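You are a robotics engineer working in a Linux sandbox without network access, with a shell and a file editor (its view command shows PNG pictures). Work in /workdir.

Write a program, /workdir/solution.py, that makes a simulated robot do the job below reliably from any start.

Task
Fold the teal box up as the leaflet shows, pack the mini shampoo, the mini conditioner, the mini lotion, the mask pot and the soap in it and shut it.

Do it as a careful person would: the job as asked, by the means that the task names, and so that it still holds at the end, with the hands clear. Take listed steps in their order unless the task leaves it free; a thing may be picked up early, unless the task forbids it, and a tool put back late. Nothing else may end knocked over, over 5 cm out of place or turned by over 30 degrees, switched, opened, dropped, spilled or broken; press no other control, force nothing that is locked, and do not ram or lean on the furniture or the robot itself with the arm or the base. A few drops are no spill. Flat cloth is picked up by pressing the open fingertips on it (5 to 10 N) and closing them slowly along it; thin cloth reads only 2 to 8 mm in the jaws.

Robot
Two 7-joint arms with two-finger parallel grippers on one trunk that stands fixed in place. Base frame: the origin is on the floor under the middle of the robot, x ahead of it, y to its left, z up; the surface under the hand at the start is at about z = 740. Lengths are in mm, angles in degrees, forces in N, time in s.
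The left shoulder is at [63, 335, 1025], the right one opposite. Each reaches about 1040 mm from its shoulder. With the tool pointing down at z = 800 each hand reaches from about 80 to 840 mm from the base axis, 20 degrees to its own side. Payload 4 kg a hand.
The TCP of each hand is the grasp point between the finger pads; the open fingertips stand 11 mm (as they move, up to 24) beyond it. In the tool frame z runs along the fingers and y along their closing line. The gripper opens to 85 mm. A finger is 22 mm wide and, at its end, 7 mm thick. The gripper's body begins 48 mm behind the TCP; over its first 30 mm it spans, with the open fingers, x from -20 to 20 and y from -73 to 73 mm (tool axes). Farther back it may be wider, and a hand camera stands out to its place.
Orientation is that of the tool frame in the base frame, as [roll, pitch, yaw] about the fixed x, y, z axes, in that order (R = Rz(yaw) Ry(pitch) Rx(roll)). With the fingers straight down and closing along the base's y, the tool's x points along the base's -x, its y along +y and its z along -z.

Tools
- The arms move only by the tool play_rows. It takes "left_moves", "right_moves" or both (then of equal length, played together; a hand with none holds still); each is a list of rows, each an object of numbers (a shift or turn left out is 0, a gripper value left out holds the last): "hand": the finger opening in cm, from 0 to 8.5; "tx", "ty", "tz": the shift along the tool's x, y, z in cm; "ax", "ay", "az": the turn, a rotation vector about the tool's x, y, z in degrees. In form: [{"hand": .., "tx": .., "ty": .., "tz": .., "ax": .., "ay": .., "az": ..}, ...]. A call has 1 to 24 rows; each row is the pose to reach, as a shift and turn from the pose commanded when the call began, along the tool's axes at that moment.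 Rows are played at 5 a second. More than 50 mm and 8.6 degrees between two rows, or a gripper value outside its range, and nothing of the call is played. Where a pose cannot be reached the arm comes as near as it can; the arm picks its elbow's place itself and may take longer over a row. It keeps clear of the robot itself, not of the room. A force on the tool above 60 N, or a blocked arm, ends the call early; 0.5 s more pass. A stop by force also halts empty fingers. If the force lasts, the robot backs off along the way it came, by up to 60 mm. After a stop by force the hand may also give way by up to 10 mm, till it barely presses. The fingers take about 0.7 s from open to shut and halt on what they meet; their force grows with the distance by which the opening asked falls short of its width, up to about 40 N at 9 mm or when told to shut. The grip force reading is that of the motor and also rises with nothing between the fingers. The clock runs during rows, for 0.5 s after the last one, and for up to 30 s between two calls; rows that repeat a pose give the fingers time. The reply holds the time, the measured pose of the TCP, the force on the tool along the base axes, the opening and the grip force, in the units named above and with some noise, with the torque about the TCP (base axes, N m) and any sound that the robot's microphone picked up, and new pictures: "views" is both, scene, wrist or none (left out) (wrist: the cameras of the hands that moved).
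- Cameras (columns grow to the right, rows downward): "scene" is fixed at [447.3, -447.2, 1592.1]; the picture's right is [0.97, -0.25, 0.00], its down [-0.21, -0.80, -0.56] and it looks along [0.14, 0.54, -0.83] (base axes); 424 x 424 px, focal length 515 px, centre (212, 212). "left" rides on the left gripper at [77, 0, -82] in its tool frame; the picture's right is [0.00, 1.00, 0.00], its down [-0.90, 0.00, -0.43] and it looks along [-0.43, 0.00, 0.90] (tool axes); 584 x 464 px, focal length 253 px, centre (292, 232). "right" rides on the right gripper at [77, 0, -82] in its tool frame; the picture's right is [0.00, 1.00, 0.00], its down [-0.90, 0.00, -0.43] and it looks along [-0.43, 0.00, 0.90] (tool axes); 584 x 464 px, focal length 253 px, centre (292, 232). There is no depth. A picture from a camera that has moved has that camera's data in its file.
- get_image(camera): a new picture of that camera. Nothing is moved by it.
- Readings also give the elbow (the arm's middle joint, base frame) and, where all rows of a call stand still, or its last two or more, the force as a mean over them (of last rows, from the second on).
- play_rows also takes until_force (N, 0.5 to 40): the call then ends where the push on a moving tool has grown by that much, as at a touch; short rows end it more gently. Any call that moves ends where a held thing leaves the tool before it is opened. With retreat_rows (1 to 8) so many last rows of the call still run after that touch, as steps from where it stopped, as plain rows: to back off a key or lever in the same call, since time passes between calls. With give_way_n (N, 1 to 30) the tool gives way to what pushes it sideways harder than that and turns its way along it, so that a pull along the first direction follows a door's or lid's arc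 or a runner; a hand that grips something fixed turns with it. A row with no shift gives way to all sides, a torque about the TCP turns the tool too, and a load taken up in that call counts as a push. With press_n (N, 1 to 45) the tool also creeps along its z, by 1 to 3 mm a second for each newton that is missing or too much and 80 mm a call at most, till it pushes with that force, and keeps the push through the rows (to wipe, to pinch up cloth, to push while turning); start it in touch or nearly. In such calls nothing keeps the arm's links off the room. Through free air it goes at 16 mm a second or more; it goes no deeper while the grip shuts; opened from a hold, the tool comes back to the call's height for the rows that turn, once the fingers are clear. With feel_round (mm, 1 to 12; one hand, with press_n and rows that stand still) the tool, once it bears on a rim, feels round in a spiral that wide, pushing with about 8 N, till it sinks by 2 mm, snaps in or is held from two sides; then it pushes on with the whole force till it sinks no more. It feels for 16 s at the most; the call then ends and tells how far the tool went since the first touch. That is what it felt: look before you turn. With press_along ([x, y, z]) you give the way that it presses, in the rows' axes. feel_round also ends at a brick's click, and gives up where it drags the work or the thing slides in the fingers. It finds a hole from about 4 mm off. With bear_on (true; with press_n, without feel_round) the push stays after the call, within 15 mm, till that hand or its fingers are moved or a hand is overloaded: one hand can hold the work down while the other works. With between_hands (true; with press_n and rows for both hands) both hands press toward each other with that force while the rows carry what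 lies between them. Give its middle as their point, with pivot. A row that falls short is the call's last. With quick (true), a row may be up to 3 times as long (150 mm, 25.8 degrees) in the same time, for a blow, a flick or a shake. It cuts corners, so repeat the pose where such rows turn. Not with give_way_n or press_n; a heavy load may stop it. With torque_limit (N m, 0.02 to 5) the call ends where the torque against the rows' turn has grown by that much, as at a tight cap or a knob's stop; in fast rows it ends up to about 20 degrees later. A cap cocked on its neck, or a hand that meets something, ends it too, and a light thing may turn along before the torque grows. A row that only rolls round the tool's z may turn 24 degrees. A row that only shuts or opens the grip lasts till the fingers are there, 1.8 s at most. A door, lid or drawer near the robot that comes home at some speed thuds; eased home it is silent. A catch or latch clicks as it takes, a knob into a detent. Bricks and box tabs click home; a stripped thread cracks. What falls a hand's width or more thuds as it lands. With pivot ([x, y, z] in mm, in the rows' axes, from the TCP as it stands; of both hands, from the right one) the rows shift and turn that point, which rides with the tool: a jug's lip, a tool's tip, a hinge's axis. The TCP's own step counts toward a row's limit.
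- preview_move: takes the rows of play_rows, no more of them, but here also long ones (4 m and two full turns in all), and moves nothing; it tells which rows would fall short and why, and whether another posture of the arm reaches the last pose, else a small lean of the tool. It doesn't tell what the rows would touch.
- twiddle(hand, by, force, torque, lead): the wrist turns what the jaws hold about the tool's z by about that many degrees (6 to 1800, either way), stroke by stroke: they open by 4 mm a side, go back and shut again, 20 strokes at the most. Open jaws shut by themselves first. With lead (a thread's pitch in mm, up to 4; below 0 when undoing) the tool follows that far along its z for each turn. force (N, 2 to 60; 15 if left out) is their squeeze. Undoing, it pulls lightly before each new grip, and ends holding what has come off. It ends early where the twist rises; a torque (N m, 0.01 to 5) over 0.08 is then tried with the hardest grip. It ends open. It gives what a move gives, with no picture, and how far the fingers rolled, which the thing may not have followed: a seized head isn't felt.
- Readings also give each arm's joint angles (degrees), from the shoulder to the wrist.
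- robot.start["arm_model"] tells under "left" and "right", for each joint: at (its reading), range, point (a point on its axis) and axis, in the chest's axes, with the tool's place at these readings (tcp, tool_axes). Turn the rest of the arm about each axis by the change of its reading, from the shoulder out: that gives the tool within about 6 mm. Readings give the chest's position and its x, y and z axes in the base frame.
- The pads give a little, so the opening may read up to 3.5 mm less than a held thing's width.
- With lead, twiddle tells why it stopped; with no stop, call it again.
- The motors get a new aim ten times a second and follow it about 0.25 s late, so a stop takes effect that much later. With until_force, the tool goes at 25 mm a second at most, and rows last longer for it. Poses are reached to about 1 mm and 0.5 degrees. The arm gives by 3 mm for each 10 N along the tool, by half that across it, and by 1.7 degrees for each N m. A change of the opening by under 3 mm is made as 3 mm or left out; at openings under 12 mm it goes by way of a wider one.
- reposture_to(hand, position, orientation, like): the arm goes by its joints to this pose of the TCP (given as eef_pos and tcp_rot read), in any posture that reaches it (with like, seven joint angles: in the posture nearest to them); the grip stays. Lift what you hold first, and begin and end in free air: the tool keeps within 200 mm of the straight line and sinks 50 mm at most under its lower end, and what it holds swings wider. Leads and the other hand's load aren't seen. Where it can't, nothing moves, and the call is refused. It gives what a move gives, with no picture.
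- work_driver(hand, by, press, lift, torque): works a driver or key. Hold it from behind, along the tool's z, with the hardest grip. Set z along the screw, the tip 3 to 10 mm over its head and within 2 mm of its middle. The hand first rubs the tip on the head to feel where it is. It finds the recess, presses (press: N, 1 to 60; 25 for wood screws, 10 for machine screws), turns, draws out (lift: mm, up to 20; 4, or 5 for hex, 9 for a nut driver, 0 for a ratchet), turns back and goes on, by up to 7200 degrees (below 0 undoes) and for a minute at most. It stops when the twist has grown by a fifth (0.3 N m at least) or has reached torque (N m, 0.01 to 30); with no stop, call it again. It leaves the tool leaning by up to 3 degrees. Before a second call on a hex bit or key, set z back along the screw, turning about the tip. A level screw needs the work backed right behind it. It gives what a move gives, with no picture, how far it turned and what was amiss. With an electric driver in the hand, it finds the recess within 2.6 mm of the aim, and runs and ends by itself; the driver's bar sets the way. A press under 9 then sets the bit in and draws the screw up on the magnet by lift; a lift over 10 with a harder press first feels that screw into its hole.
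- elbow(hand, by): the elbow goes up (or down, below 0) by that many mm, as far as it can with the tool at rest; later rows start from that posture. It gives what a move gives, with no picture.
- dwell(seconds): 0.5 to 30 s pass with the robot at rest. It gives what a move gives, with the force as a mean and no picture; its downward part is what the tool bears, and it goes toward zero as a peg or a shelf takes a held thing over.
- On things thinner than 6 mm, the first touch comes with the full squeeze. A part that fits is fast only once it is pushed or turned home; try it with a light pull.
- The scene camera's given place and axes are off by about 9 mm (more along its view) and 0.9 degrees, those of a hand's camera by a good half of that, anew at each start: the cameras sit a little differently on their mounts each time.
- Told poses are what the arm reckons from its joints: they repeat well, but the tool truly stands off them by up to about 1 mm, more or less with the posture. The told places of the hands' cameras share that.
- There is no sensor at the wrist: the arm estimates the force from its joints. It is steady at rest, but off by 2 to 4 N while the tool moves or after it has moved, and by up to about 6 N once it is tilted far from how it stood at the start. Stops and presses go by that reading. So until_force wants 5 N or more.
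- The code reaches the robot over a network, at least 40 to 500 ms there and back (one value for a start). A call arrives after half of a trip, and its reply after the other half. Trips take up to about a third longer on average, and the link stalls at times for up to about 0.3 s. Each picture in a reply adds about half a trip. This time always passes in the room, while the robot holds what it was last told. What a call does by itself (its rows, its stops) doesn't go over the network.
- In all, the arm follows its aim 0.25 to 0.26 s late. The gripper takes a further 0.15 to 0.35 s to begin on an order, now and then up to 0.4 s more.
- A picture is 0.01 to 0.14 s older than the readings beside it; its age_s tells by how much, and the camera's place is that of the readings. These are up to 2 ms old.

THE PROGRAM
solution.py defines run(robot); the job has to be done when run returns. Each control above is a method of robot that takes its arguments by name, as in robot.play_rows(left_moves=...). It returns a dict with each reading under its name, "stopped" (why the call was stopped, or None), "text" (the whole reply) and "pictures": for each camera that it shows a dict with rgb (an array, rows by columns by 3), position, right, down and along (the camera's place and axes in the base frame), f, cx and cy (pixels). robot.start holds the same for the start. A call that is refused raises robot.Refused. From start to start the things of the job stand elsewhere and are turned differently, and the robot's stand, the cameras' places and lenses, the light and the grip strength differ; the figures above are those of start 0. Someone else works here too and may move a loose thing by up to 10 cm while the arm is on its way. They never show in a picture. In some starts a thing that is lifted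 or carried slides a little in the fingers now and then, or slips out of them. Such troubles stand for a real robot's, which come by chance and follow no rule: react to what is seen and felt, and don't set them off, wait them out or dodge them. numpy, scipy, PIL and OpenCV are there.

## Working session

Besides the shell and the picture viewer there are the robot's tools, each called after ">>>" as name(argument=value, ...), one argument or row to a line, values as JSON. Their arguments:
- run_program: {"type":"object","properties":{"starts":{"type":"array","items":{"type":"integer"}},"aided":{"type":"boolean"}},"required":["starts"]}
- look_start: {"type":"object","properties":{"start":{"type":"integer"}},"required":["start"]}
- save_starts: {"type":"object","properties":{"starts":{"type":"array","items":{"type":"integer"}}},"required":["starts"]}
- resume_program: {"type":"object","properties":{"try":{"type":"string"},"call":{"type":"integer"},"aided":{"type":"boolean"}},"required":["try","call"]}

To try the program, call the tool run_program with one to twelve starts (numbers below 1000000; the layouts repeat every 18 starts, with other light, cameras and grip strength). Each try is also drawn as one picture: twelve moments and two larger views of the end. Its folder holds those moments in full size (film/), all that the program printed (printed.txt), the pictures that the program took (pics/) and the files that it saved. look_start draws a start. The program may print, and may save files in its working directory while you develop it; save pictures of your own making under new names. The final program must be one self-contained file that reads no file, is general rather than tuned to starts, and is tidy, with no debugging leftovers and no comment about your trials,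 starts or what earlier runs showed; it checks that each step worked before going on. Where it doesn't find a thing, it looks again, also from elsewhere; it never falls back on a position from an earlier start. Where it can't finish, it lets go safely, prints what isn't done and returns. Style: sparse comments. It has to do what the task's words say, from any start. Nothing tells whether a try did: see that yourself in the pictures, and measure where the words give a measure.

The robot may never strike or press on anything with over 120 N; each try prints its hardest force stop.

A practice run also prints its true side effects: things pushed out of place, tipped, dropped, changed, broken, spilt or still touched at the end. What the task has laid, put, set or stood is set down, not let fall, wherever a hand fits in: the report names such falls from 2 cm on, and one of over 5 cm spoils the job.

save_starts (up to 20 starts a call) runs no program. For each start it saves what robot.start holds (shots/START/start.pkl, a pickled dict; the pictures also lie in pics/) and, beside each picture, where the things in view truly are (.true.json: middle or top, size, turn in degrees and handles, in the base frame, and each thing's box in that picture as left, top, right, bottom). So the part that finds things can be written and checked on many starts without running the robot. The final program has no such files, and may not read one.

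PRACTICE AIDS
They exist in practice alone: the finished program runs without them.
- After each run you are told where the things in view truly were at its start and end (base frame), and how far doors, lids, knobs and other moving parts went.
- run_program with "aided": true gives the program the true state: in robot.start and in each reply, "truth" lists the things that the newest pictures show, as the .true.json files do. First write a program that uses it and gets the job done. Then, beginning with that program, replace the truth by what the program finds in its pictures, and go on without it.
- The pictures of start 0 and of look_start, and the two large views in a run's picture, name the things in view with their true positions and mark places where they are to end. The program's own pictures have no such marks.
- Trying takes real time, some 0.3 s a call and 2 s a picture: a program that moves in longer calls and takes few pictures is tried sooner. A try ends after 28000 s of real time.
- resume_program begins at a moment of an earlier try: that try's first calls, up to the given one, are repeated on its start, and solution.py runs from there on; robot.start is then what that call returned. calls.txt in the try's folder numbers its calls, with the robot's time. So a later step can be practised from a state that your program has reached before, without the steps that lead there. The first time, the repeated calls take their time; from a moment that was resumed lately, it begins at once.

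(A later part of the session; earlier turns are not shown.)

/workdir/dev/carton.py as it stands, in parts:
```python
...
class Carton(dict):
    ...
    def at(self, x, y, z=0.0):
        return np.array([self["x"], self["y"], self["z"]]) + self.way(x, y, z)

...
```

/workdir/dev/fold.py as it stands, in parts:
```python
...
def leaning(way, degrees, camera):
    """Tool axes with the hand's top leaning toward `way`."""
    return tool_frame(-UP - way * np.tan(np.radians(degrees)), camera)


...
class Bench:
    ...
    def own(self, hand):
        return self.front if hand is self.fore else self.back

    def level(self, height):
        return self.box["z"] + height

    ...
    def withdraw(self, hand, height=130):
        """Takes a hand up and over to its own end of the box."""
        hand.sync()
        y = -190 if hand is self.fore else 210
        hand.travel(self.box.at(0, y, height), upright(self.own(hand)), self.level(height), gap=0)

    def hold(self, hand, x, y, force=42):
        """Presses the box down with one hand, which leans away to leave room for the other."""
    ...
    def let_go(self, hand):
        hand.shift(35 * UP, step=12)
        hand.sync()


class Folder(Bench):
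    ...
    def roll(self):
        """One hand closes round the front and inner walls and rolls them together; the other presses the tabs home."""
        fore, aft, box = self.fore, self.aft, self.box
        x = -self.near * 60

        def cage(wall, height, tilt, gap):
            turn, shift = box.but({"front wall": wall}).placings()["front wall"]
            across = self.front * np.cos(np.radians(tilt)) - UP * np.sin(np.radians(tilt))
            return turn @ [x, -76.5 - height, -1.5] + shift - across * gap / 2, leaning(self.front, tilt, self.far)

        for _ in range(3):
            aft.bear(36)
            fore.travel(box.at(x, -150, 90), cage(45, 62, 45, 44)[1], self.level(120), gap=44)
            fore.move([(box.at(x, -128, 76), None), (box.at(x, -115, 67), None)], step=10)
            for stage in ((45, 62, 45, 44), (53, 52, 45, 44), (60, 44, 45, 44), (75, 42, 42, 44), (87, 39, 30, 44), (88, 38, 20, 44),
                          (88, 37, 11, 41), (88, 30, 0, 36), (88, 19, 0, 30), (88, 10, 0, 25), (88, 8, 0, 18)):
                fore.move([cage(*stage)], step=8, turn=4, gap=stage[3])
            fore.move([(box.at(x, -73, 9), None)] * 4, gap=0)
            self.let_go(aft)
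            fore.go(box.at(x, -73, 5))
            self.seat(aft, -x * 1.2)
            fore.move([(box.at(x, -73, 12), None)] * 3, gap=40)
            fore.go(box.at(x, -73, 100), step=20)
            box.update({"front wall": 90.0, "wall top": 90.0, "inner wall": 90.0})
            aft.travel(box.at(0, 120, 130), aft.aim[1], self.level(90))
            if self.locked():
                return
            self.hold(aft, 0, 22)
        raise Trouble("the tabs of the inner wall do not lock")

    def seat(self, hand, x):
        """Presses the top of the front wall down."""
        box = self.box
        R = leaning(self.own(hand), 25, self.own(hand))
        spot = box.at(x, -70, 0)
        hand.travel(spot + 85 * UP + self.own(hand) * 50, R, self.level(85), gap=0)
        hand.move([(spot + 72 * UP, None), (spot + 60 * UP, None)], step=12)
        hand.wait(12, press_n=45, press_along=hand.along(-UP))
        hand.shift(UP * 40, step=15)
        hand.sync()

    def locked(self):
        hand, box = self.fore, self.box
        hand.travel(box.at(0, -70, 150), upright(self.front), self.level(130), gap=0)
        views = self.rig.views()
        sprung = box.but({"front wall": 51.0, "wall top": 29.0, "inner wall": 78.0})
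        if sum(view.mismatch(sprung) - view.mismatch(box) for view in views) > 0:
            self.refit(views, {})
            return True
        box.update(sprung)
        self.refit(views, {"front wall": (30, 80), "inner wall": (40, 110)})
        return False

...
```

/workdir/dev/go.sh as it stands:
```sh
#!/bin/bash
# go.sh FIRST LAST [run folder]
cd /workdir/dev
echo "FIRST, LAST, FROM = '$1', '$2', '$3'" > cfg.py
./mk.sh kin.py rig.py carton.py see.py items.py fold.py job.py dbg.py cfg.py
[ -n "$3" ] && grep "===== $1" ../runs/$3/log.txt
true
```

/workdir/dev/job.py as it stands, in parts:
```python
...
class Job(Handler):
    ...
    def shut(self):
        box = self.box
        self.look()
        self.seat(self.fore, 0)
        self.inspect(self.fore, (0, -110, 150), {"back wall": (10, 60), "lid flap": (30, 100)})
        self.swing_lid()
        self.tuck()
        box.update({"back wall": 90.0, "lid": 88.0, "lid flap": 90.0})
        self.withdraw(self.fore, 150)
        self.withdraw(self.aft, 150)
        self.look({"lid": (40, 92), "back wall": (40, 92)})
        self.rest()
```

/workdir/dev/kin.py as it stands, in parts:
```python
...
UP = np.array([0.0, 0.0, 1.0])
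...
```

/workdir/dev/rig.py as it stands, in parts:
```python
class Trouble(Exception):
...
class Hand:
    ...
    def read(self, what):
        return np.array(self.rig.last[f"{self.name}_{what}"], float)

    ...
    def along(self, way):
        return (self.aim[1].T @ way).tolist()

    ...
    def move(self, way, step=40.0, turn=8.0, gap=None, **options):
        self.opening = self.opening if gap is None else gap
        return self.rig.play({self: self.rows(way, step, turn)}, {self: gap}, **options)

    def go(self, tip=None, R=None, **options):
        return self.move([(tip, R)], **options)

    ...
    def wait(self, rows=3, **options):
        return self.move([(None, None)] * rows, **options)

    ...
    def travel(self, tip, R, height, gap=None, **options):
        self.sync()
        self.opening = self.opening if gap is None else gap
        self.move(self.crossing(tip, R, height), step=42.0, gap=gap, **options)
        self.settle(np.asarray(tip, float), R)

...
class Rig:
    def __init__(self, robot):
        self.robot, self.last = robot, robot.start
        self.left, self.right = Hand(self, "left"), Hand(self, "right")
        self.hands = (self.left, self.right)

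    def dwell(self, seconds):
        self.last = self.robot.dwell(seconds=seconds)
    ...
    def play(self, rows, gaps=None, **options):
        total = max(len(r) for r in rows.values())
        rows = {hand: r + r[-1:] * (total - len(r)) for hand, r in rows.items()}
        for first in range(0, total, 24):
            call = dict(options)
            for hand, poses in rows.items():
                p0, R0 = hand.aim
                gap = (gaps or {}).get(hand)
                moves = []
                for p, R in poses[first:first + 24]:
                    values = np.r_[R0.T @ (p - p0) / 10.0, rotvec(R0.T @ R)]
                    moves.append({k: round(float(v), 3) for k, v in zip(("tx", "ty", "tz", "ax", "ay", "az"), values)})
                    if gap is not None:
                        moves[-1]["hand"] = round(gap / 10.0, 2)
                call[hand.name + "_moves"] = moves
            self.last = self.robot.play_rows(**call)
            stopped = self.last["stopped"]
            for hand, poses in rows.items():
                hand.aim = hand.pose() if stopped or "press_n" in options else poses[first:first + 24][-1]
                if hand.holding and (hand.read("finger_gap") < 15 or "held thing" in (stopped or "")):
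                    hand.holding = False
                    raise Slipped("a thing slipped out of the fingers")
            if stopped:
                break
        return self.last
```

```bash
cd /workdir/dev; cat x7.py | head -60; cd ../runs; grep -l "click" */log.txt | tr '\n' ' '
```

```text
def crease_inner(rig, box, F, K, force=28):
    out = box.way(0, -1)
    R = tool_frame(-UP, box.way(-1, 0))
    edge = box.at(0, -182.7)
    F.travel(edge + out * 14 + 8 * UP, R, TABLE + 90, gap=0)
    F.touch(-15 * UP)
    p = edge + out * 6; p[2] = F.tip()[2]
    F.go(p, step=4)
    F.wait(5, press_n=force, press_along=list(R.T @ -out)); state("pressed", rig, box)
    p = F.aimed_tip()
    for a, push, down, s in ((8, 28, 0, 0), (16, 28, 0, 0), (24, 28, 4, 0), (32, 26, 9, 1), (40, 22, 11, 4), (50, 18, 12, 6), (60, 14, 13, 6), (70, 11, 13, 6), (80, 8, 12, 6), (90, 6, 10, 6), (100, 5, 8, 7)):
        t = np.radians(a)
        F.go(p - out * (48.2 * (1 - np.cos(t)) + (push - force) / 1.8) + UP * (48.2 * np.sin(t) + 1.5 * (a > 10) - s - down / 3.3), step=3.5); state("lift %d" % a, rig, box, [F])
    F.shift(out * 30, step=10); F.sync(); state("free", rig, box, [F])
    name = "inner wall"
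    for t in (70, 85, 100, 115, 130, 145):
        p, n = flap_tip(box, name, {name: t - 5, "wall top": 5, "front wall": 0}, R, overlap=14)
        F.go(p - n * 2, step=8); state("fold %d" % t, rig, box, [F])
    dwell(rig, 4); state("dwelt", rig, box, [F])
    F.move([(flap_tip(box, name, {name: t, "wall top": 5, "front wall": 0}, R, overlap=14)[0], None) for t in (130, 115, 100, 85, 70)], step=12)
    F.shift(out * 20); F.sync(); state("free", rig, box, [F])


def raise_front(rig, box, F, K):
    out = box.way(0, -1)
    R = tool_frame(-UP, out)
    edge = box.at(0, -136)
    F.travel(edge + out * 35 + 8 * UP, R, TABLE + 70, gap=0)
    F.touch(-15 * UP)
    p = edge + out * 12; p[2] = F.tip()[2]
    F.go(p, step=6)
    F.wait(5, press_n=24, press_along=list(R.T @ -out)); state("pressed", rig, box)
    p = F.aimed_tip()
    for a, push in ((8, 24), (16, 24), (24, 22), (32, 18), (40, 15), (50, 12), (60, 10), (70, 9)):
        t = np.radians(a)
        F.go(p - out * (58 * (1 - np.cos(t)) + (push - 24) / 1.8) + UP * (58 * np.sin(t) - max(a - 30, 0) * 0.4), step=3.5); state("lift %d" % a, rig, box, [F])
    F.shift(out * 40, step=10); F.sync(); state("free", rig, box, [F])
    F.settle(box.at(0, -146, 32))
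    for y in (-120, -105, -95, -90):
        F.go(box.at(0, y, 32), step=8); state("fold %d" % y, rig, box, [F])
    dwell(rig, 3)
    F.shift(out * 55, step=12); F.sync(); state("free", rig, box, [F])
    look(rig, box, "left", "right", "scene")


def cage(rig, box, F, K):
    out = box.way(0, -1)
    let_go(rig, box, K)
    hold(rig, box, K, 0, 25, -out, -out, 35, tilt=30)
    def place(fw, a, tilt, gap):
        Rp, t = box.placing("front wall", {"front wall": fw})
        across = out * np.cos(np.radians(tilt)) - UP * np.sin(np.radians(tilt))
        return Rp @ [0, -76.5 - a, -1.5] + t - across * gap / 2, leaning(out, tilt, box.way(-1, 0))
    p, R = place(45, 62, 45, 44)
    F.travel(box.at(0, -128, 76), R, TABLE + 76, gap=44); state("near", rig, box)
    F.go(box.at(0, -115, 67), step=8); state("near", rig, box)
    for s in ((45, 62, 45, 44), (53, 52, 45, 44), (60, 44, 45, 44), (75, 42, 42, 44), (87, 39, 30, 44), (88, 38, 20, 44), (88, 37, 11, 41), (88, 30, 0, 36), (88, 17, 0, 30), (88, 8, 0, 25), (88, 7, 0, 18)):
        F.move([place(*s)], step=8, turn=4, gap=s[3]); state(str(s), rig, box); log("   gap", F.read("finger_gap"), F.read("grip_force"), rig.last.get("heard"))
026_start8/log.txt 
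```

```bash
cd /workdir/runs; ls -d 02[3-9]* 03* 04[0-3]*  | tr '\n' ' '; grep -il "click\|heard\|home" */log.txt | tr '\n' ' '; for d in 03[0-9]* 04[0-2]*; do echo "== $d"; grep -i -B3 -A3 "^seat" $d/log.txt | cut -c1-260 | head -14; done | head -70
```

```text
023_start8 024_start8 025_start8 026_start8 027_start8 028_start8 029_start8 030_start8 031_start8 032_start8 033_start8 034_start8 035_start8 036_start8 037_start26 037_start44 037_start8 038_start8 039_start8 040_start8 041_start8 042_start26 042_start44 042_start62 042_start8 043_start8 026_start8/log.txt == 030_start8
== 031_start8
['stopped', 'text', 'time', 'left_eef_pos', 'left_tcp_rot', 'left_force', 'left_ft_torque', 'left_finger_gap', 'left_grip_force', 'left_joint angles', 'left_elbow', 'right_eef_pos', 'right_tcp_rot', 'right_force', 'right_ft_torque', 'right_finger_gap', 'right_
resume           t=493 box=[450.0, 78.0, 741.0],177.0,0 bw=35 fw=90 iw=100 lbe=84 ls=89 lf=103 rbe=84 rs=89 wt=79 |l [ 45.9 -15.7 121. ] F[-0.2  0.4 -3. ] |r [-111.6  338.2  182. ] F[-0.3  0.1  0.3]
touch            t=499 box=[450.0, 78.0, 741.0],177.0,0 bw=35 fw=90 iw=100 lbe=84 ls=89 lf=103 rbe=84 rs=89 wt=79 |l [ -0.4 -72.5  55.2] F[1.8 0.4 1.5]
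seat             t=501 box=[450.0, 78.0, 741.0],177.0,0 bw=32 fw=90 iw=89 lbe=84 ls=89 lf=103 rbe=84 rs=89 wt=90 |l [ -0.6 -71.   53.6] F[13.5 -2.8 42.1]
brace            t=507 box=[450.0, 77.0, 741.0],177.0,0 bw=32 fw=89 iw=89 lbe=84 ls=89 lf=103 rbe=84 rs=89 wt=90 |l [  0.  -88.1  36. ] F[ 1.  -0.6 -0.4] |r [-111.5  338.3  181.9] F[-0.2  0.2  0.4]
near             t=516 box=[450.0, 78.0, 741.0],177.0,0 bw=37 fw=89 iw=89 lbe=85 llw=90 l=6 lf=103 rlw=99 wt=90 |l [  0.1 -88.4  36.1] F[ 0.8  0.  -0.3] |r [  0.8 174.2  52.5] F[-2.5  2.   2. ]
(55, 5)          t=518 box=[451.0, 83.0, 742.0],177.0,0 bw=54 fw=90 iw=89 lbe=87 llw=90 l=-3 lf=142 rlw=99 wt=90 |l [ -1.1 -91.9  36.4] F[ 0.8 -5.7  0.7] |r [ -1.3 127.5  53.8] F[-1.8  9.8  6.7]
== 032_start8
== 033_start8
== 034_start8
== 035_start8
== 036_start8
== 037_start26
up               t=316 box=[458.0, 72.0, 741.0],178.0,0 fw=50 iw=36 lbe=91 ls=83 rbe=90 rs=85 wt=56 |l [  0.1 -73.4 113.6] F[-0.4  0.8  0.6] |r [-2.9 23.4  8.8] F[ 1.6  1.2 34.1]
look             t=316 box=[458.0, 72.0, 741.0],178.0,0 fw=50 iw=36 lbe=91 ls=83 rbe=90 rfe=88 rs=85 wt=56 |l [  0.1 -73.4 113.6] F[-0.4  0.8  0.6] |r [-2.9 23.4  8.8] F[ 1.6  1.2 34.1]
touch            t=322 box=[458.0, 72.0, 741.0],178.0,0 fw=39 iw=36 lbe=91 lfe=87 ls=83 rbe=90 rfe=88 wt=78 |l [  0.8 -74.2  57.1] F[ 2.2 -3.2  4.3]
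seat             t=325 box=[458.0, 72.0, 741.0],178.0,0 fw=30 iw=37 lbe=91 lfe=95 ls=89 rbe=90 rfe=94 wt=89 |l [  0.6 -77.6  49.1] F[ 13.  -10.9  42.4]
STOP stopped in row 2 (left hand): the force on the tool passed its limit at 77 N (the readings are from after the stop); the commanded pose is now the measured one
STOP stopped in row 3 (left hand): the arm was blocked; the commanded pose is now the measured one
STOP stopped in row 4 (left hand): the arm was blocked; the commanded pose is now the measured one
== 037_start44
up               t=308 box=[459.0, 71.0, 741.0],178.0,0 fw=51 iw=34 rbe=91 rs=85 wt=57 |l [ -0.2 -73.4 113.5] F[-1.3 -1.3 -0.4] |r [-2.6 23.   7.9] F[-0.3  0.7 34.7]
look             t=308 box=[459.0, 71.0, 741.0],178.0,0 fw=51 iw=34 rbe=91 rfe=88 rs=85 wt=57 |l [ -0.2 -73.4 113.5] F[-1.3 -1.3 -0.4] |r [-2.6 23.   7.9] F[-0.3  0.7 34.7]
touch            t=313 box=[459.0, 71.0, 741.0],178.0,0 fw=37 iw=36 rbe=91 rfe=88 rs=85 wt=80 |l [ -0.2 -74.9  56.1] F[ 0.3 -2.6  5.1]
seat             t=316 box=[459.0, 71.0, 741.0],178.0,0 fw=34 iw=37 rbe=91 rfe=102 rs=89 wt=88 |l [ -0.1 -74.   50.2] F[ 7.7 -8.4 41.3]
STOP stopped in row 1 (left hand): the held thing left the tool; the commanded pose is now the measured one
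hold             t=330 box=[459.0, 67.0, 742.0],178.0,0 rbe=91 rs=85 |l [-60.9 200.4   7.4] F[ 0.  -0.7 34.2] |r [ -0.1 325.5 151. ] F[-1.1  0.4  0.9]
pressed          t=337 box=[459.0, 67.0, 742.0],178.0,0 rbe=91 rs=85 |l [-61.8 200.2   7.4] F[-0.2 -0.  33.7] |r [160.5 203.7   0.3] F[14.5 -1.7  5.3]
== 037_start8
up               t=274 box=[459.0, 72.0, 741.0],178.0,0 fw=51 iw=33 lbe=90 ls=83 rbe=90 rs=85 wt=56 |l [  0.6 -73.2 114.9] F[ 0.6  0.1 -1.5] |r [-1.9 25.1  8.1] F[ 1.2  3.2 34.9]
look             t=274 box=[459.0, 72.0, 741.0],178.0,0 fw=51 iw=33 lbe=90 lfe=86 ls=83 rbe=90 rfe=87 rs=85 wt=56 |l [  0.6 -73.2 114.9] F[ 0.6  0.1 -1.5] |r [-1.9 25.1  8.1] F[ 1.2  3.2 34.9]
touch            t=279 box=[459.0, 72.0, 741.0],178.0,0 fw=40 iw=36 lbe=90 lfe=86 ls=83 rbe=90 rfe=87 rs=85 wt=79 |l [  0.8 -74.   56.7] F[ 1.1 -3.   5.7]
seat             t=281 box=[459.0, 72.0, 741.0],178.0,0 fw=33 iw=36 lbe=90 lfe=96 ls=89 rbe=90 rfe=95 rs=90 wt=89 |l [  1.  -76.3  49.6] F[  9.6 -12.   43.4]
STOP stopped in row 2 (left hand): the force on the tool passed its limit at 75 N (the readings are from after the stop); the commanded pose is now the measured one
STOP stopped in row 4 (left hand): the arm was blocked; the commanded pose is now the measured one
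STOP stopped in row 4 (left hand): the arm was blocked; the commanded pose is now the measured one
== 038_start8
open             t=279 box=[459.0, 72.0, 741.0],178.0,0 fw=88 iw=56 lbe=90 ls=89 rbe=90 rs=90 wt=92 |l [  1.6 -69.   11.9] F[-0.   0.2  1.4] |r [-1.8 25.   8.1] F[ 1.3  3.1 35. ]
up               t=280 box=[459.0, 72.0, 741.0],178.0,0 fw=52 iw=37 lbe=90 ls=83 rbe=90 rs=85 wt=57 |l [  0.7 -70.3 111.2] F[-0.4 -0.9 -1.9] |r [-1.8 25.   8.1] F[ 1.2  3.3 35.2]
touch            t=283 box=[459.0, 72.0, 741.0],178.0,0 fw=39 iw=40 lbe=90 ls=83 rbe=90 rs=85 wt=73 |l [  0.4 -74.8  59.4] F[ 1.4 -3.3  1.1]
seat             t=285 box=[459.0, 72.0, 741.0],178.0,0 fw=36 iw=44 lbe=90 ls=88 rbe=90 rs=89 wt=81 |l [  0.2 -72.8  52.1] F[11.3 -7.5 42.1]
STOP stopped in row 1 (left hand): the held thing left the tool; the commanded pose is now the measured one
None
look             t=286 box=[459.0, 72.0, 741.0],178.0,0 fw=44 iw=40 lbe=90 lfe=86 ls=83 rbe=90 rfe=87 rs=85 wt=62 |l [  0.1 -72.6  71.5] F[ 0.7 -0.2  0. ] |r [-1.9 25.   8.1] F[ 1.1  3.2 35. ]
== 039_start8
== 040_start8
open             t=291 box=[460.0, 71.0, 741.0],178.0,0 fw=89 iw=114 lbe=90 lfe=90 ls=88 rbe=90 rfe=90 rs=88 wt=43 |l [  0.1 -72.7  11.6] F[1.3 0.4 0.6] |r [-2.  25.7  8.4] F[ 0.5  1.7 34.6]
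up               t=292 box=[460.0, 71.0, 741.0],178.0,0 fw=51 iw=79 lbe=90 lfe=86 ls=83 rbe=90 rfe=87 rs=85 wt=29 |l [  0.1 -73.4  81.4] F[-0.9  2.4 -1.2] |r [-2.  25.7  8.4] F[ 0.5  1.8 34.7]
touch            t=295 box=[460.0, 71.0, 741.0],178.0,0 fw=51 iw=84 lbe=90 lfe=86 ls=83 rbe=90 rfe=87 rs=85 wt=30 |l [  0.4 -72.9  60.8] F[0.6 1.2 0.2]
seat             t=297 box=[460.0, 71.0, 741.0],178.0,0 fw=52 iw=91 lbe=90 lfe=94 ls=90 rbe=90 rfe=94 rs=90 wt=32 |l [ -1.  -70.9  53. ] F[ 9.  -3.5 41.8]
look             t=298 box=[460.0, 71.0, 741.0],178.0,0 fw=51 iw=79 lbe=90 lfe=86 ls=83 rbe=90 rfe=87 rs=85 wt=30 |l [  0.2 -72.9  71.3] F[-1.3  1.3 -1.4] |r [-2.1 25.7  8.4] F[ 0.5  1.3 34.4]
== 041_start8
open             t=279 box=[460.0, 71.0, 741.0],178.0,0 fw=89 iw=110 lbe=90 lfe=90 ls=88 rbe=90 rfe=90 rs=88 wt=47 |l [ -0.3 -72.5  12.3] F[-1.6  1.3  2.1] |r [-2.1 25.5  8.4] F[ 0.6  3.5 34.3]
up               t=280 box=[460.0, 71.0, 741.0],178.0,0 fw=52 iw=70 lbe=90 lfe=86 ls=83 rbe=90 rfe=87 rs=85 wt=29 |l [  0.4 -73.2  81.8] F[-0.2 -0.5 -1.6] |r [-2.1 25.4  8.4] F[ 0.4  3.3 34.1]
touch            t=282 box=[460.0, 71.0, 741.0],178.0,0 fw=52 iw=81 lbe=90 lfe=87 ls=83 rbe=90 rfe=87 rs=85 wt=33 |l [  0.  -72.1  60.2] F[-0.5 -0.9 -0.2]
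seat             t=285 box=[460.0, 71.0, 741.0],178.0,0 fw=52 iw=88 lbe=90 lfe=94 ls=90 rbe=90 rfe=94 rs=90 wt=34 |l [ -0.9 -71.2  53.3] F[ 9.1 -4.2 42.3]
look             t=285 box=[460.0, 71.0, 741.0],178.0,0 fw=52 iw=70 lbe=90 lfe=86 ls=83 rbe=90 rfe=87 rs=85 wt=29 |l [ -0.2 -73.3  71.8] F[0.9 0.6 0.4] |r [-2.1 25.4  8.4] F[-0.   3.1 34.7]
== 042_start26
== 042_start44
== 042_start62
== 042_start8
```

```bash
cd /workdir/runs; for d in 042_start8 043_start8; do echo "== $d"; grep -A22 "^(88, 37" $d/log.txt | grep -v "^   gap" | cut -c1-250; done; echo; grep -B14 -A6 -i "click" 026_start8/log.txt | cut -c1-250; cat ../dev/x5.py | head -40
```

```text
== 042_start8
== 043_start8

['stopped', 'text', 'time', 'left_eef_pos', 'left_tcp_rot', 'left_force', 'left_ft_torque', 'left_finger_gap', 'left_grip_force', 'left_joint angles', 'left_elbow', 'right_eef_pos', 'right_tcp_rot', 'right_force', 'right_still pressing with', 'right_
resume           t=291 box=[460.0, 73.0, 741.0],178.0,0 fw=90 iw=108 lbe=79 lfe=90 ls=88 rbe=78 rfe=90 rs=88 wt=71 |l [  0.2 -73.3 114.3] F[ 0.7 -1.2 -1.5] |r [-1.8 24.2  8.2] F[-0.6  2.1 35.4] taken taken=
taken
touch            t=294 box=[460.0, 73.0, 741.0],178.0,0 fw=90 iw=104 lbe=79 lfe=90 ls=89 rbe=78 rfe=90 rs=88 wt=75 |l [ -0.2 -72.1  55.6] F[ 0.   2.7 -0.1] |r [-1.8 24.2  8.2] F[-0.6  1.9 35.8] stopped in row 3 (left hand): the force on the tool chan
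press 10         t=296 box=[460.0, 73.0, 741.0],178.0,0 fw=90 iw=99 lbe=79 lfe=90 ls=89 rbe=78 rfe=90 rs=89 wt=80 |l [ -0.4 -72.   54.7] F[ 1.9  1.6 10. ] |r [-1.8 24.2  8.2] F[-0.9  1.7 35.3]
press 20         t=298 box=[460.0, 73.0, 741.0],178.0,0 fw=90 iw=98 lbe=79 lfe=91 ls=89 rbe=78 rfe=91 rs=89 wt=80 |l [ -0.3 -71.2  54.3] F[ 5.3  1.8 20.1] |r [-1.9 24.2  8.2] F[-1.   1.6 35.1] heard: click, click heard=click, click
press 30         t=300 box=[460.0, 73.0, 741.0],178.0,0 fw=90 iw=95 lbe=79 lfe=91 ls=89 rbe=78 rfe=91 rs=89 wt=84 |l [ -0.4 -71.1  53.8] F[ 7.8  0.8 29.5] |r [-1.9 24.2  8.2] F[-1.1  1.4 34.8]
press 42         t=302 box=[460.0, 73.0, 741.0],178.0,0 fw=90 iw=89 lbe=79 lfe=90 ls=89 rbe=78 rfe=90 rs=89 wt=90 |l [ -0.5 -70.6  53.3] F[10.9 -0.9 41.9] |r [-2.  24.2  8.2] F[-1.4  1.3 34.4]
up               t=302 box=[460.0, 73.0, 741.0],178.0,0 fw=89 iw=89 lbe=79 lfe=90 ls=89 rbe=78 rfe=90 rs=89 wt=90 |l [  0.2 -72.2  62.7] F[ 0.6  2.  -1. ] |r [-2.  24.2  8.2] F[-0.9  1.5 35. ]
down             t=305 box=[460.0, 73.0, 741.0],178.0,0 fw=89 iw=89 lbe=79 lfe=90 ls=89 rbe=78 rfe=90 rs=89 wt=90 |l [ 64.3 -70.5   0.2] F[ 4.8  3.8 25.6] |r [-2.  24.2  8.2] F[-0.7  1.9 35. ]
pinch            t=308 box=[460.0, 73.0, 741.0],178.0,0 fw=89 iw=89 lbe=79 lfe=90 ls=89 rbe=78 rfe=90 rs=89 wt=90 |l [ 63.9 -69.2   2.6] F[ 7.1  2.7 32.5] |r [-2.  24.2  8.2] F[-0.9  1.6 34.9]
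18.8 19.5


def wings(rig, box, F, K, wing=170, flap=175):
    back = box.way(0, 1)
    K.travel(box.at(0, 330, 150), K.aim[1], TABLE + 120)
    for name, s in (("right lid wing", 1), ("left lid wing", -1)):
        out = box.way(s, 0)
        hold(rig, box, F, -s * 60, 203, -back, -back, 35, lean=out * 4, tilt=30)
        R = tool_frame(-UP, back)
        prise(rig, box, K, R, box.at(s * 112.3, 203), out, 41.7, 16, 50)
        look(rig, box, "right")
        fold(rig, box, K, name, wing, 4)
        K.travel(box.at(0, 330, 150), R, TABLE + 100)
        let_go(rig, box, F)
    hold(rig, box, F, 0, 160, -back, -back, 45, lean=back * 5, tilt=30)
    R = tool_frame(-UP, box.way(-1, 0))
    prise(rig, box, K, R, box.at(0, 270.6), back, 43.4, 24, 50)
    look(rig, box, "right")
    fold(rig, box, K, "lid flap", flap, 4)
    K.shift(80 * UP)
    let_go(rig, box, F)
    look(rig, box, "left", "right", "scene")


def lid_tip(box, R, bw, lid, d):
    name = "lid" if d > 0 else "back wall"
    Rp, t = box.placing(name, {"back wall": bw, "lid": lid})
    return against(Rp @ [0, 127.5 + d, -1.5] + t, -Rp[:, 2], R)


def back_wall(rig, box, F, K):
    back = box.way(0, 1)
    s = -1
    hold(rig, box, F, -s * 45, 35, -back, -back, 40, tilt=32)
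    R = leaning(back, 48, -back)
    p = box.at(s * 111, 176, 16)
    K.travel(p - R[:, 2] * 55, R, TABLE + 100, gap=30)
    K.go(p, step=15)
    K.move([(p, None)] * 3, gap=0); state("gripped", rig, box, [K]); log(K.read("finger_gap"), K.read("grip_force"))
    hinge = box.at(0, 76.5, 1.5)
```

```bash
cd /workdir/runs; cut -c1-220 042_start8/log.txt | grep -v "^right_\|^chest\|^left_" | grep -A24 "(88, 3[78]" | head -50; grep -n "def run" -A28 042_start8/solution.py | tail -40; grep -n "def cage" -A32 042_start8/solution.py | tail -22
```

```text
802:def run(robot):
803-    import os, time
804-    for n in range(10):
805-        try: os.mkdir(f"/tmp/slot{n}"); break
806-        except FileExistsError: pass
807-    upto, push, top, wing, flap = P = ((160, 25, 55, 160, 160), (165, 32, 55, 160, 140), (160, 25, 42, 153, 120), (165, 32, 68, 156, 150))[n % 4]
808-    log("params", P, time.time())
809-    rig = Rig(robot); box = Carton(0, 0, 0); true_update(rig, box)
810-    F, K = rig.left, rig.right
811-    home(rig)
812-    sides2(rig, box, F, K, upto, push); ears(rig, box, F, K); crease_roll(rig, box, F, K, top); raise_front(rig, box, F, K); cage(rig, box, F, K)
813-    if not seat2(rig, box, F, K): return
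814-    wings2(rig, box, F, K, wing, flap)
815-    back_wall(rig, box, F, K)
816-    shut(rig, box, F, K)
817-    log("end", time.time())
686-    for s in ((45, 62, 45, 44), (53, 52, 45, 44), (60, 44, 45, 44), (75, 42, 42, 44), (87, 39, 30, 44), (88, 38, 20, 44), (88, 37, 11, 41), (88, 30, 0, 36), (88, 17, 0, 30), (88, 8, 0, 25), (88, 7, 0, 18)):
687-        F.move([place(*s)], step=8, turn=4, gap=s[3]); state(str(s), rig, box); log("   gap", F.read("finger_gap"), F.read("grip_force"), rig.last.get("heard"))
688-    F.move([(box.at(0, -73, 9), None)] * 4, gap=0); state("pinch", rig, box); log("   gap", F.read("finger_gap"), F.read("grip_force"), rig.last.get("heard"))
689-
690-
691-SIDEWAYS, DOWNWARD = 1.8, 3.3
692-
693-
694-def arc(length, degrees):
695-    """Where the outer corner of a panel's edge is: (outward, up) from its crease."""
696-    c, s = np.cos(np.radians(degrees)), np.sin(np.radians(degrees))
697-    return np.array([length * c + 1.5 * s, length * s - 1.5 * c])
698-
699-
700-def edge_way(length, upto, last_push=5.0):
701-    way = []
702-    for a, push, down, s in ((0, 24, 0, 0), (8, 24, 0, 0), (16, 24, 1, 0), (24, 22, 4, 0), (32, 18, 6, 0.5), (40, 14, 7, 2), (50, 10, 7, 5), (60, 8, 7, 6.5), (75, 6, 7, 6.5), (90, 5, 7, 6.5), (105, 4, 7, 6.5)):
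703-        if a < upto:
704-            way.append((arc(length, a) + [6.0 - push / SIDEWAYS, -s - down / DOWNWARD], a))
705-    for a in [a for a in (120, 135, 150) if a < upto - 5] + [upto]:
706-        push = last_push if a == upto else 5.0
707-        way.append((arc(length - 9, a) + [6.0 - push * np.sin(np.radians(a)) / SIDEWAYS, push * np.cos(np.radians(a)) / DOWNWARD], a))
```

```bash
cd /workdir/runs; grep -H "^seat\|^open\|^pinch\|^shut\|^up " 04[23]*/log.txt | cut -c1-250; grep -n "def run" -A22 025_start8/solution.py | tail -30;  cut -c1-200 025_start8/log.txt | grep -v "^right_\|^chest\|^left_" | tail -32
```

```text
042_start44/log.txt:pinch            t=320 box=[459.0, 72.0, 741.0],178.0,0 fw=86 iw=22 ls=3 wt=130 |l [ -1.3 -66.8  14. ] F[0.4 5.6 8.2] |r [-2.6 23.7  7.7] F[ 1.3  2.8 34.6]
043_start8/log.txt:seat             t=488 box=[451.0, 78.0, 741.0],177.0,0 bw=36 fw=90 iw=89 lbe=85 ls=89 lf=61 rbe=85 rs=89 wt=90 |l [  0.2 -70.5  53.5] F[12.6 -4.4 42.1]
539:def run(robot):
540-    rig, box = resume(robot)
541-    F, K = rig.left, rig.right
542-    look(rig, box, "left")
543-    roll(rig, box, F, K)
   outer tip [ -0.  -86.5  39.7] wall at -87.97312011372722
(76, 78, 14, 39, 30, 48) t=273 box=[460.0, 73.0, 741.0],178.0,0 fw=80 iw=12 lbe=79 lfe=99 ls=79 rbe=78 rfe=102 wt=69 |l [  0.  -64.4  54.7] F[-0.  -1.7  7.3] |r [-1.8 24.4  8.1] F[ 0.   2.8 33.7]
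   gap 49.6 2.5
   outer tip [ -0.  -86.4  38.9] wall at -86.50226246680089
(78, 81, 19, 39, 22, 48) t=274 box=[460.0, 73.0, 741.0],178.0,0 fw=84 iw=14 lbe=79 lfe=105 ls=82 rbe=78 rfe=108 wt=72 |l [ -0.2 -61.8  52.3] F[1.  0.4 8.2] |r [-1.8 24.4  8.1] F[ 0.1  2.8 34.2]
   gap 50.0 4.1
   outer tip [ -0.  -83.2  39. ] wall at -85.0530792283386
(80, 82, 24, 39, 16, 45) t=275 box=[460.0, 73.0, 741.0],178.0,0 fw=86 iw=15 lbe=79 lfe=109 ls=85 rbe=78 rfe=113 wt=76 |l [ -0.3 -58.6  50.1] F[1.  0.6 8.6] |r [-1.7 24.4  8.1] F[ 0.1  2.9 33.9]
   gap 47.2 3.9
   outer tip [  0. -83.  38.] wall at -82.91138243611618
(83, 81, 33, 39, 8, 45) t=276 box=[460.0, 73.0, 741.0],178.0,0 fw=87 iw=15 lbe=79 lfe=107 ls=91 rbe=78 rfe=112 wt=86 |l [ -0.8 -58.2  44.9] F[0.5 2.3 7.6] |r [-1.8 24.4  8.1] F[-0.1  2.7 34. ]
   gap 46.3 3.4
   outer tip [ -0.  -80.   37.9] wall at -81.49954654103696
(85, 80, 42, 39, 0, 41) t=278 box=[460.0, 73.0, 741.0],178.0,0 fw=87 iw=18 lbe=79 lfe=107 ls=91 rbe=78 rfe=112 wt=85 |l [ -0.7 -58.2  46.6] F[ 4.4 -2.  16.4] |r [-1.7 24.4  8.1] F[-0.2  2.5 33.9]
   gap 45.2 11.9
   outer tip [  0.  -76.3  30.8] wall at -80.09631117132166
(87, 80, 52, 39, 0, 35) t=279 box=[460.0, 73.0, 741.0],178.0,0 fw=87 iw=19 lbe=79 lfe=107 ls=91 rbe=78 rfe=111 wt=84 |l [ -0.7 -58.1  45.9] F[ 7.7 -3.8 28.6] |r [-1.8 24.4  8.1] F[-0.4  2.7 33.5]
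   gap 44.8 19.9
   outer tip [  0.  -73.8  23.3] wall at -79.39683077966991
(88, 82, 62, 40, 0, 28) t=280 box=[460.0, 73.0, 741.0],178.0,0 fw=87 iw=22 lbe=79 lfe=107 ls=91 rbe=78 rfe=111 wt=83 |l [ -0.6 -58.   44.5] F[10.8 -5.9 41.9] |r [-1.9 24.4  8.1] F[-0.8  2.3 33.1]
   gap 44.8 19.4
   outer tip [ -0. -72.  17.] wall at -78.69820259712871
(89, 84, 72, 41, 0, 20) t=282 box=[460.0, 73.0, 741.0],178.0,0 fw=91 iw=69 lbe=79 lfe=96 ls=86 rbe=78 rfe=109 wt=48 |l [ -0.8 -57.3  37.1] F[ 9.5 -1.8 37.9] |r [-1.9 24.4  8.1] F[-0.9  2.  32.9]
   gap 40.7 18.0
pinch            t=283 box=[460.0, 73.0, 741.0],178.0,0 fw=91 iw=91 lbe=79 lfe=95 ls=86 rbe=78 rfe=103 wt=37 |l [ -0.9 -60.1  32.1] F[ 9.5 10.8 38.6] |r [-1.9 24.3  8.1] F[-1.2  1.5 34.7]
time: 283.4
left joints allow a turn about the tool's z of: [260.0, -210.0]
dwelt            t=286 box=[460.0, 73.0, 741.0],178.0,0 fw=90 iw=109 lbe=79 lfe=90 ls=88 rbe=78 rfe=90 wt=69 |l [  0.5 -73.5  10.9] F[ 2.8 -2.1 -0.5] |r [-2.  24.3  8.1] F[-0.6  2.2 35.5]
look             t=286 box=[460.0, 73.0, 741.0],178.0,0 fw=90 iw=110 lbe=79 lfe=90 ls=88 rbe=78 rfe=90 rs=88 wt=70 |l [  0.5 -73.5  10.9] F[ 2.8 -2.1 -0.5] |r [-2.  24.3  8.1] F[-0.6  2.2 35.5]
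open             t=289 box=[460.0, 73.0, 741.0],178.0,0 fw=90 iw=108 lbe=79 lfe=90 ls=88 rbe=78 rfe=90 rs=88 wt=71 |l [  0.  -73.   14.4] F[ 1.3 -0.9 -1.4] |r [-2.  24.2  8.1] F[-0.6  2.1 35.6]
up               t=290 box=[460.0, 73.0, 741.0],178.0,0 fw=90 iw=108 lbe=79 lfe=90 ls=88 rbe=78 rfe=90 rs=88 wt=71 |l [  0.4 -73.2 114.2] F[ 0.9 -1.3 -1.6] |r [-2.  24.2  8.1] F[-0.8  1.8 35.2]
look             t=290 box=[460.0, 73.0, 741.0],178.0,0 fw=90 iw=108 lbe=79 lfe=90 ls=88 rbe=78 rfe=90 rs=88 wt=71 |l [  0.4 -73.2 114.2] F[ 0.9 -1.3 -1.6] |r [-2.  24.2  8.1] F[-0.8  1.8 35.2]
```

```bash
cd /workdir/dev; python3 - <<'EOF'
s=open('fold.py').read()
a=s.index('            for stage in ((45, 62, 45, 44)'); b=s.index('    def locked(self):')
s=s[:a]+'''            for stage in ((45, 62, 45, 44), (53, 52, 45, 44), (60, 44, 45, 44), (75, 42, 42, 44), (87, 39, 30, 44), (88, 38, 20, 44),
                          (88, 37, 11, 41), (88, 30, 0, 36), (88, 19, 0, 30), (88, 10, 0, 25), (88, 8, 0, 18)):
                fore.move([cage(*stage)], step=8, turn=4, gap=stage[3])
            self.let_go(aft)
            fore.move([(box.at(x, -71, 8), None)] * 4, gap=14)
            self.press_wall(aft, self.near * 72)
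            for _ in range(3):
                self.rig.heard = ""
                fore.move([(box.at(x, -73, 7), None)] * 6, gap=0)
                clicked = "click" in self.rig.heard
                fore.wait(5, gap=14)
                if clicked:
                    break
            if not clicked:
                self.let_go(aft)
                self.hold(aft, self.near * 20, 22)
            fore.wait(3, gap=30)
            fore.go(box.at(x, -73, 100), step=20)
            self.let_go(aft)
            box.update({"front wall": 90.0, "wall top": 90.0, "inner wall": 90.0})
            self.withdraw(aft)
            if self.locked():
                return
            self.hold(aft, 0, 22)
        raise Trouble("the tabs of the inner wall do not lock")

    def press_wall(self, hand, x):
        """Presses the top of the front wall down, and keeps doing so."""
        box = self.box
        R = leaning(-self.far, 22, self.own(hand))
        hand.travel(box.at(x, -71, 82), R, self.level(90), gap=0)
        hand.go(box.at(x, -71, 63), step=10)
        hand.wait(10, press_n=45, press_along=hand.along(-UP), bear_on=True)

'''+s[b:]
open('fold.py','w').write(s)
s=open('rig.py').read()
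s=s.replace('''            stopped = self.last["stopped"]
''','''            stopped = self.last["stopped"]
            self.heard += str(self.last.get("heard") or "")
''').replace('''        self.hands = (self.left, self.right)
''','''        self.hands = (self.left, self.right)
        self.heard = ""
''')
open('rig.py','w').write(s)
s=open('job.py').read()
s=s.replace('''        self.seat(self.fore, 0)
''','''        self.press_wall(self.fore, 0)
        self.let_go(self.fore)
''')
open('job.py','w').write(s)
EOF
./go.sh roll back_wall 051_start8
```

```text
(no output)
```

>>> resume_program(
  try="051_start8",
  call=225,
  aided=true,
)

```text
start 8: the program ran to its end; ended at 639 s after 156 calls; force stops 0; side effects: none; picture: runs/053_start8/film.png
truly, at the start (base frame, mm): teal box middle [466.0, 74.0, 741.0], turned 177.0 degrees; mini shampoo middle [488.0, 313.0, 750.0], turned 100.0 degrees; teal box inside top [466.0, 72.0, 743.0], turned 177.0 degrees; mini conditioner middle [642.0, 406.0, 750.0], turned 118.0 degrees; mini lotion middle [642.0, -330.0, 750.0], turned 2.0 degrees; mask pot middle [451.0, 391.0, 751.0], turned 144.0 degrees; soap middle [347.0, -370.0, 750.0], turned -76.0 degrees; teal box left lid wing middle [587.0, -135.0, 741.0], turned to 0.0 degrees (shut 90.0, open 0.0); teal box lid middle [456.0, -125.0, 741.0], turned to 0.0 degrees (shut 90.0, open 0.0); teal box lid flap middle [451.0, -218.0, 741.0], turned to 0.0 degrees (shut 90.0, open 0.0); teal box inner wall middle [474.0, 233.0, 741.0], turned to -0.0 degrees (shut 90.0, open 0.0); teal box back wall middle [461.0, -29.0, 741.0], turned to -0.0 degrees (shut 90.0, open 0.0); teal box left back ear middle [603.0, -35.0, 741.0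], turned to 0.0 degrees (shut 90.0, open 0.0); teal box wall top middle [473.0, 205.0, 741.0], turned to -0.0 degrees (shut 90.0, open 0.0); teal box front wall middle [471.0, 176.0, 741.0], turned to -0.0 degrees (shut 90.0, open 0.0); teal box right front ear middle [329.0, 183.0, 741.0], turned to -0.0 degrees (shut 90.0, open 0.0)
truly, at the end (base frame, mm): teal box middle [449.0, 72.0, 741.0], turned 179.0 degrees; mini shampoo middle [550.0, 330.0, 750.0], turned 99.0 degrees; teal box inside top [449.0, 71.0, 743.0], turned 179.0 degrees; mini conditioner middle [642.0, 406.0, 750.0], turned 118.0 degrees; mini lotion middle [642.0, -330.0, 750.0], turned 2.0 degrees; mask pot middle [451.0, 391.0, 751.0], turned 144.0 degrees; soap middle [347.0, -370.0, 750.0], turned -76.0 degrees; teal box lid flap middle [443.0, -148.0, 886.0], turned to 63.4 degrees (shut 90.0, open 0.0); teal box wall top middle [451.0, 146.0, 792.0], turned to 92.9 degrees (shut 90.0, open 0.0); teal box front wall middle [451.0, 149.0, 767.0], turned to 89.5 degrees (shut 90.0, open 0.0); teal box lid middle [445.0, -98.0, 820.0], turned to -0.1 degrees (shut 90.0, open 0.0); teal box left lid wing middle [557.0, -91.0, 837.0], turned to 89.0 degrees (shut 90.0, open 0.0); teal box right lid wing middle [333.0, -86.0, 837.0], turned to 88.9 degrees (shut 90.0, open 0.0); teal box left side middle [565.0, 69.0, 767.0], turned to 90.2 degrees (shut 90.0, open 0.0); teal box back wall middle [447.0, -24.0, 758.0], turned to 39.9 degrees (shut 90.0, open 0.0); teal box right side middle [333.0, 75.0, 767.0], turned to 90.2 degrees (shut 90.0, open 0.0)
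truly, parts that move: teal box left lid wing turns from 90 (shut) to 0 (open) degrees: 0 at the start, 0 to 156.1 on the way, 89 at the end; teal box lid turns from 90 (shut) to 0 (open) degrees: 0 at the start, -0.3 to 2.8 on the way, -0.1 at the end; teal box lid flap turns from 90 (shut) to 0 (open) degrees: 0 at the start, 0 to 113.6 on the way, 63.4 at the end; teal box inner wall turns from 90 (shut) to 0 (open) degrees: -0 at the start, -0 to 138.6 on the way, 86.3 at the end; teal box back wall turns from 90 (shut) to 0 (open) degrees: -0 at the start, -0.2 to 90.2 on the way, 39.9 at the end; teal box left back ear turns from 90 (shut) to 0 (open) degrees: 0 at the start, 0 to 89.8 on the way, 88.7 at the end; teal box wall top turns from 90 (shut) to 0 (open) degrees: -0 at the start, -0 to 95 on the way, 92.9 at the end; teal box front wall turns from 90 (shut) to 0 (open) degrees: -0 at the start, -0 to 90.6 on the way, 89.5 at the end
```

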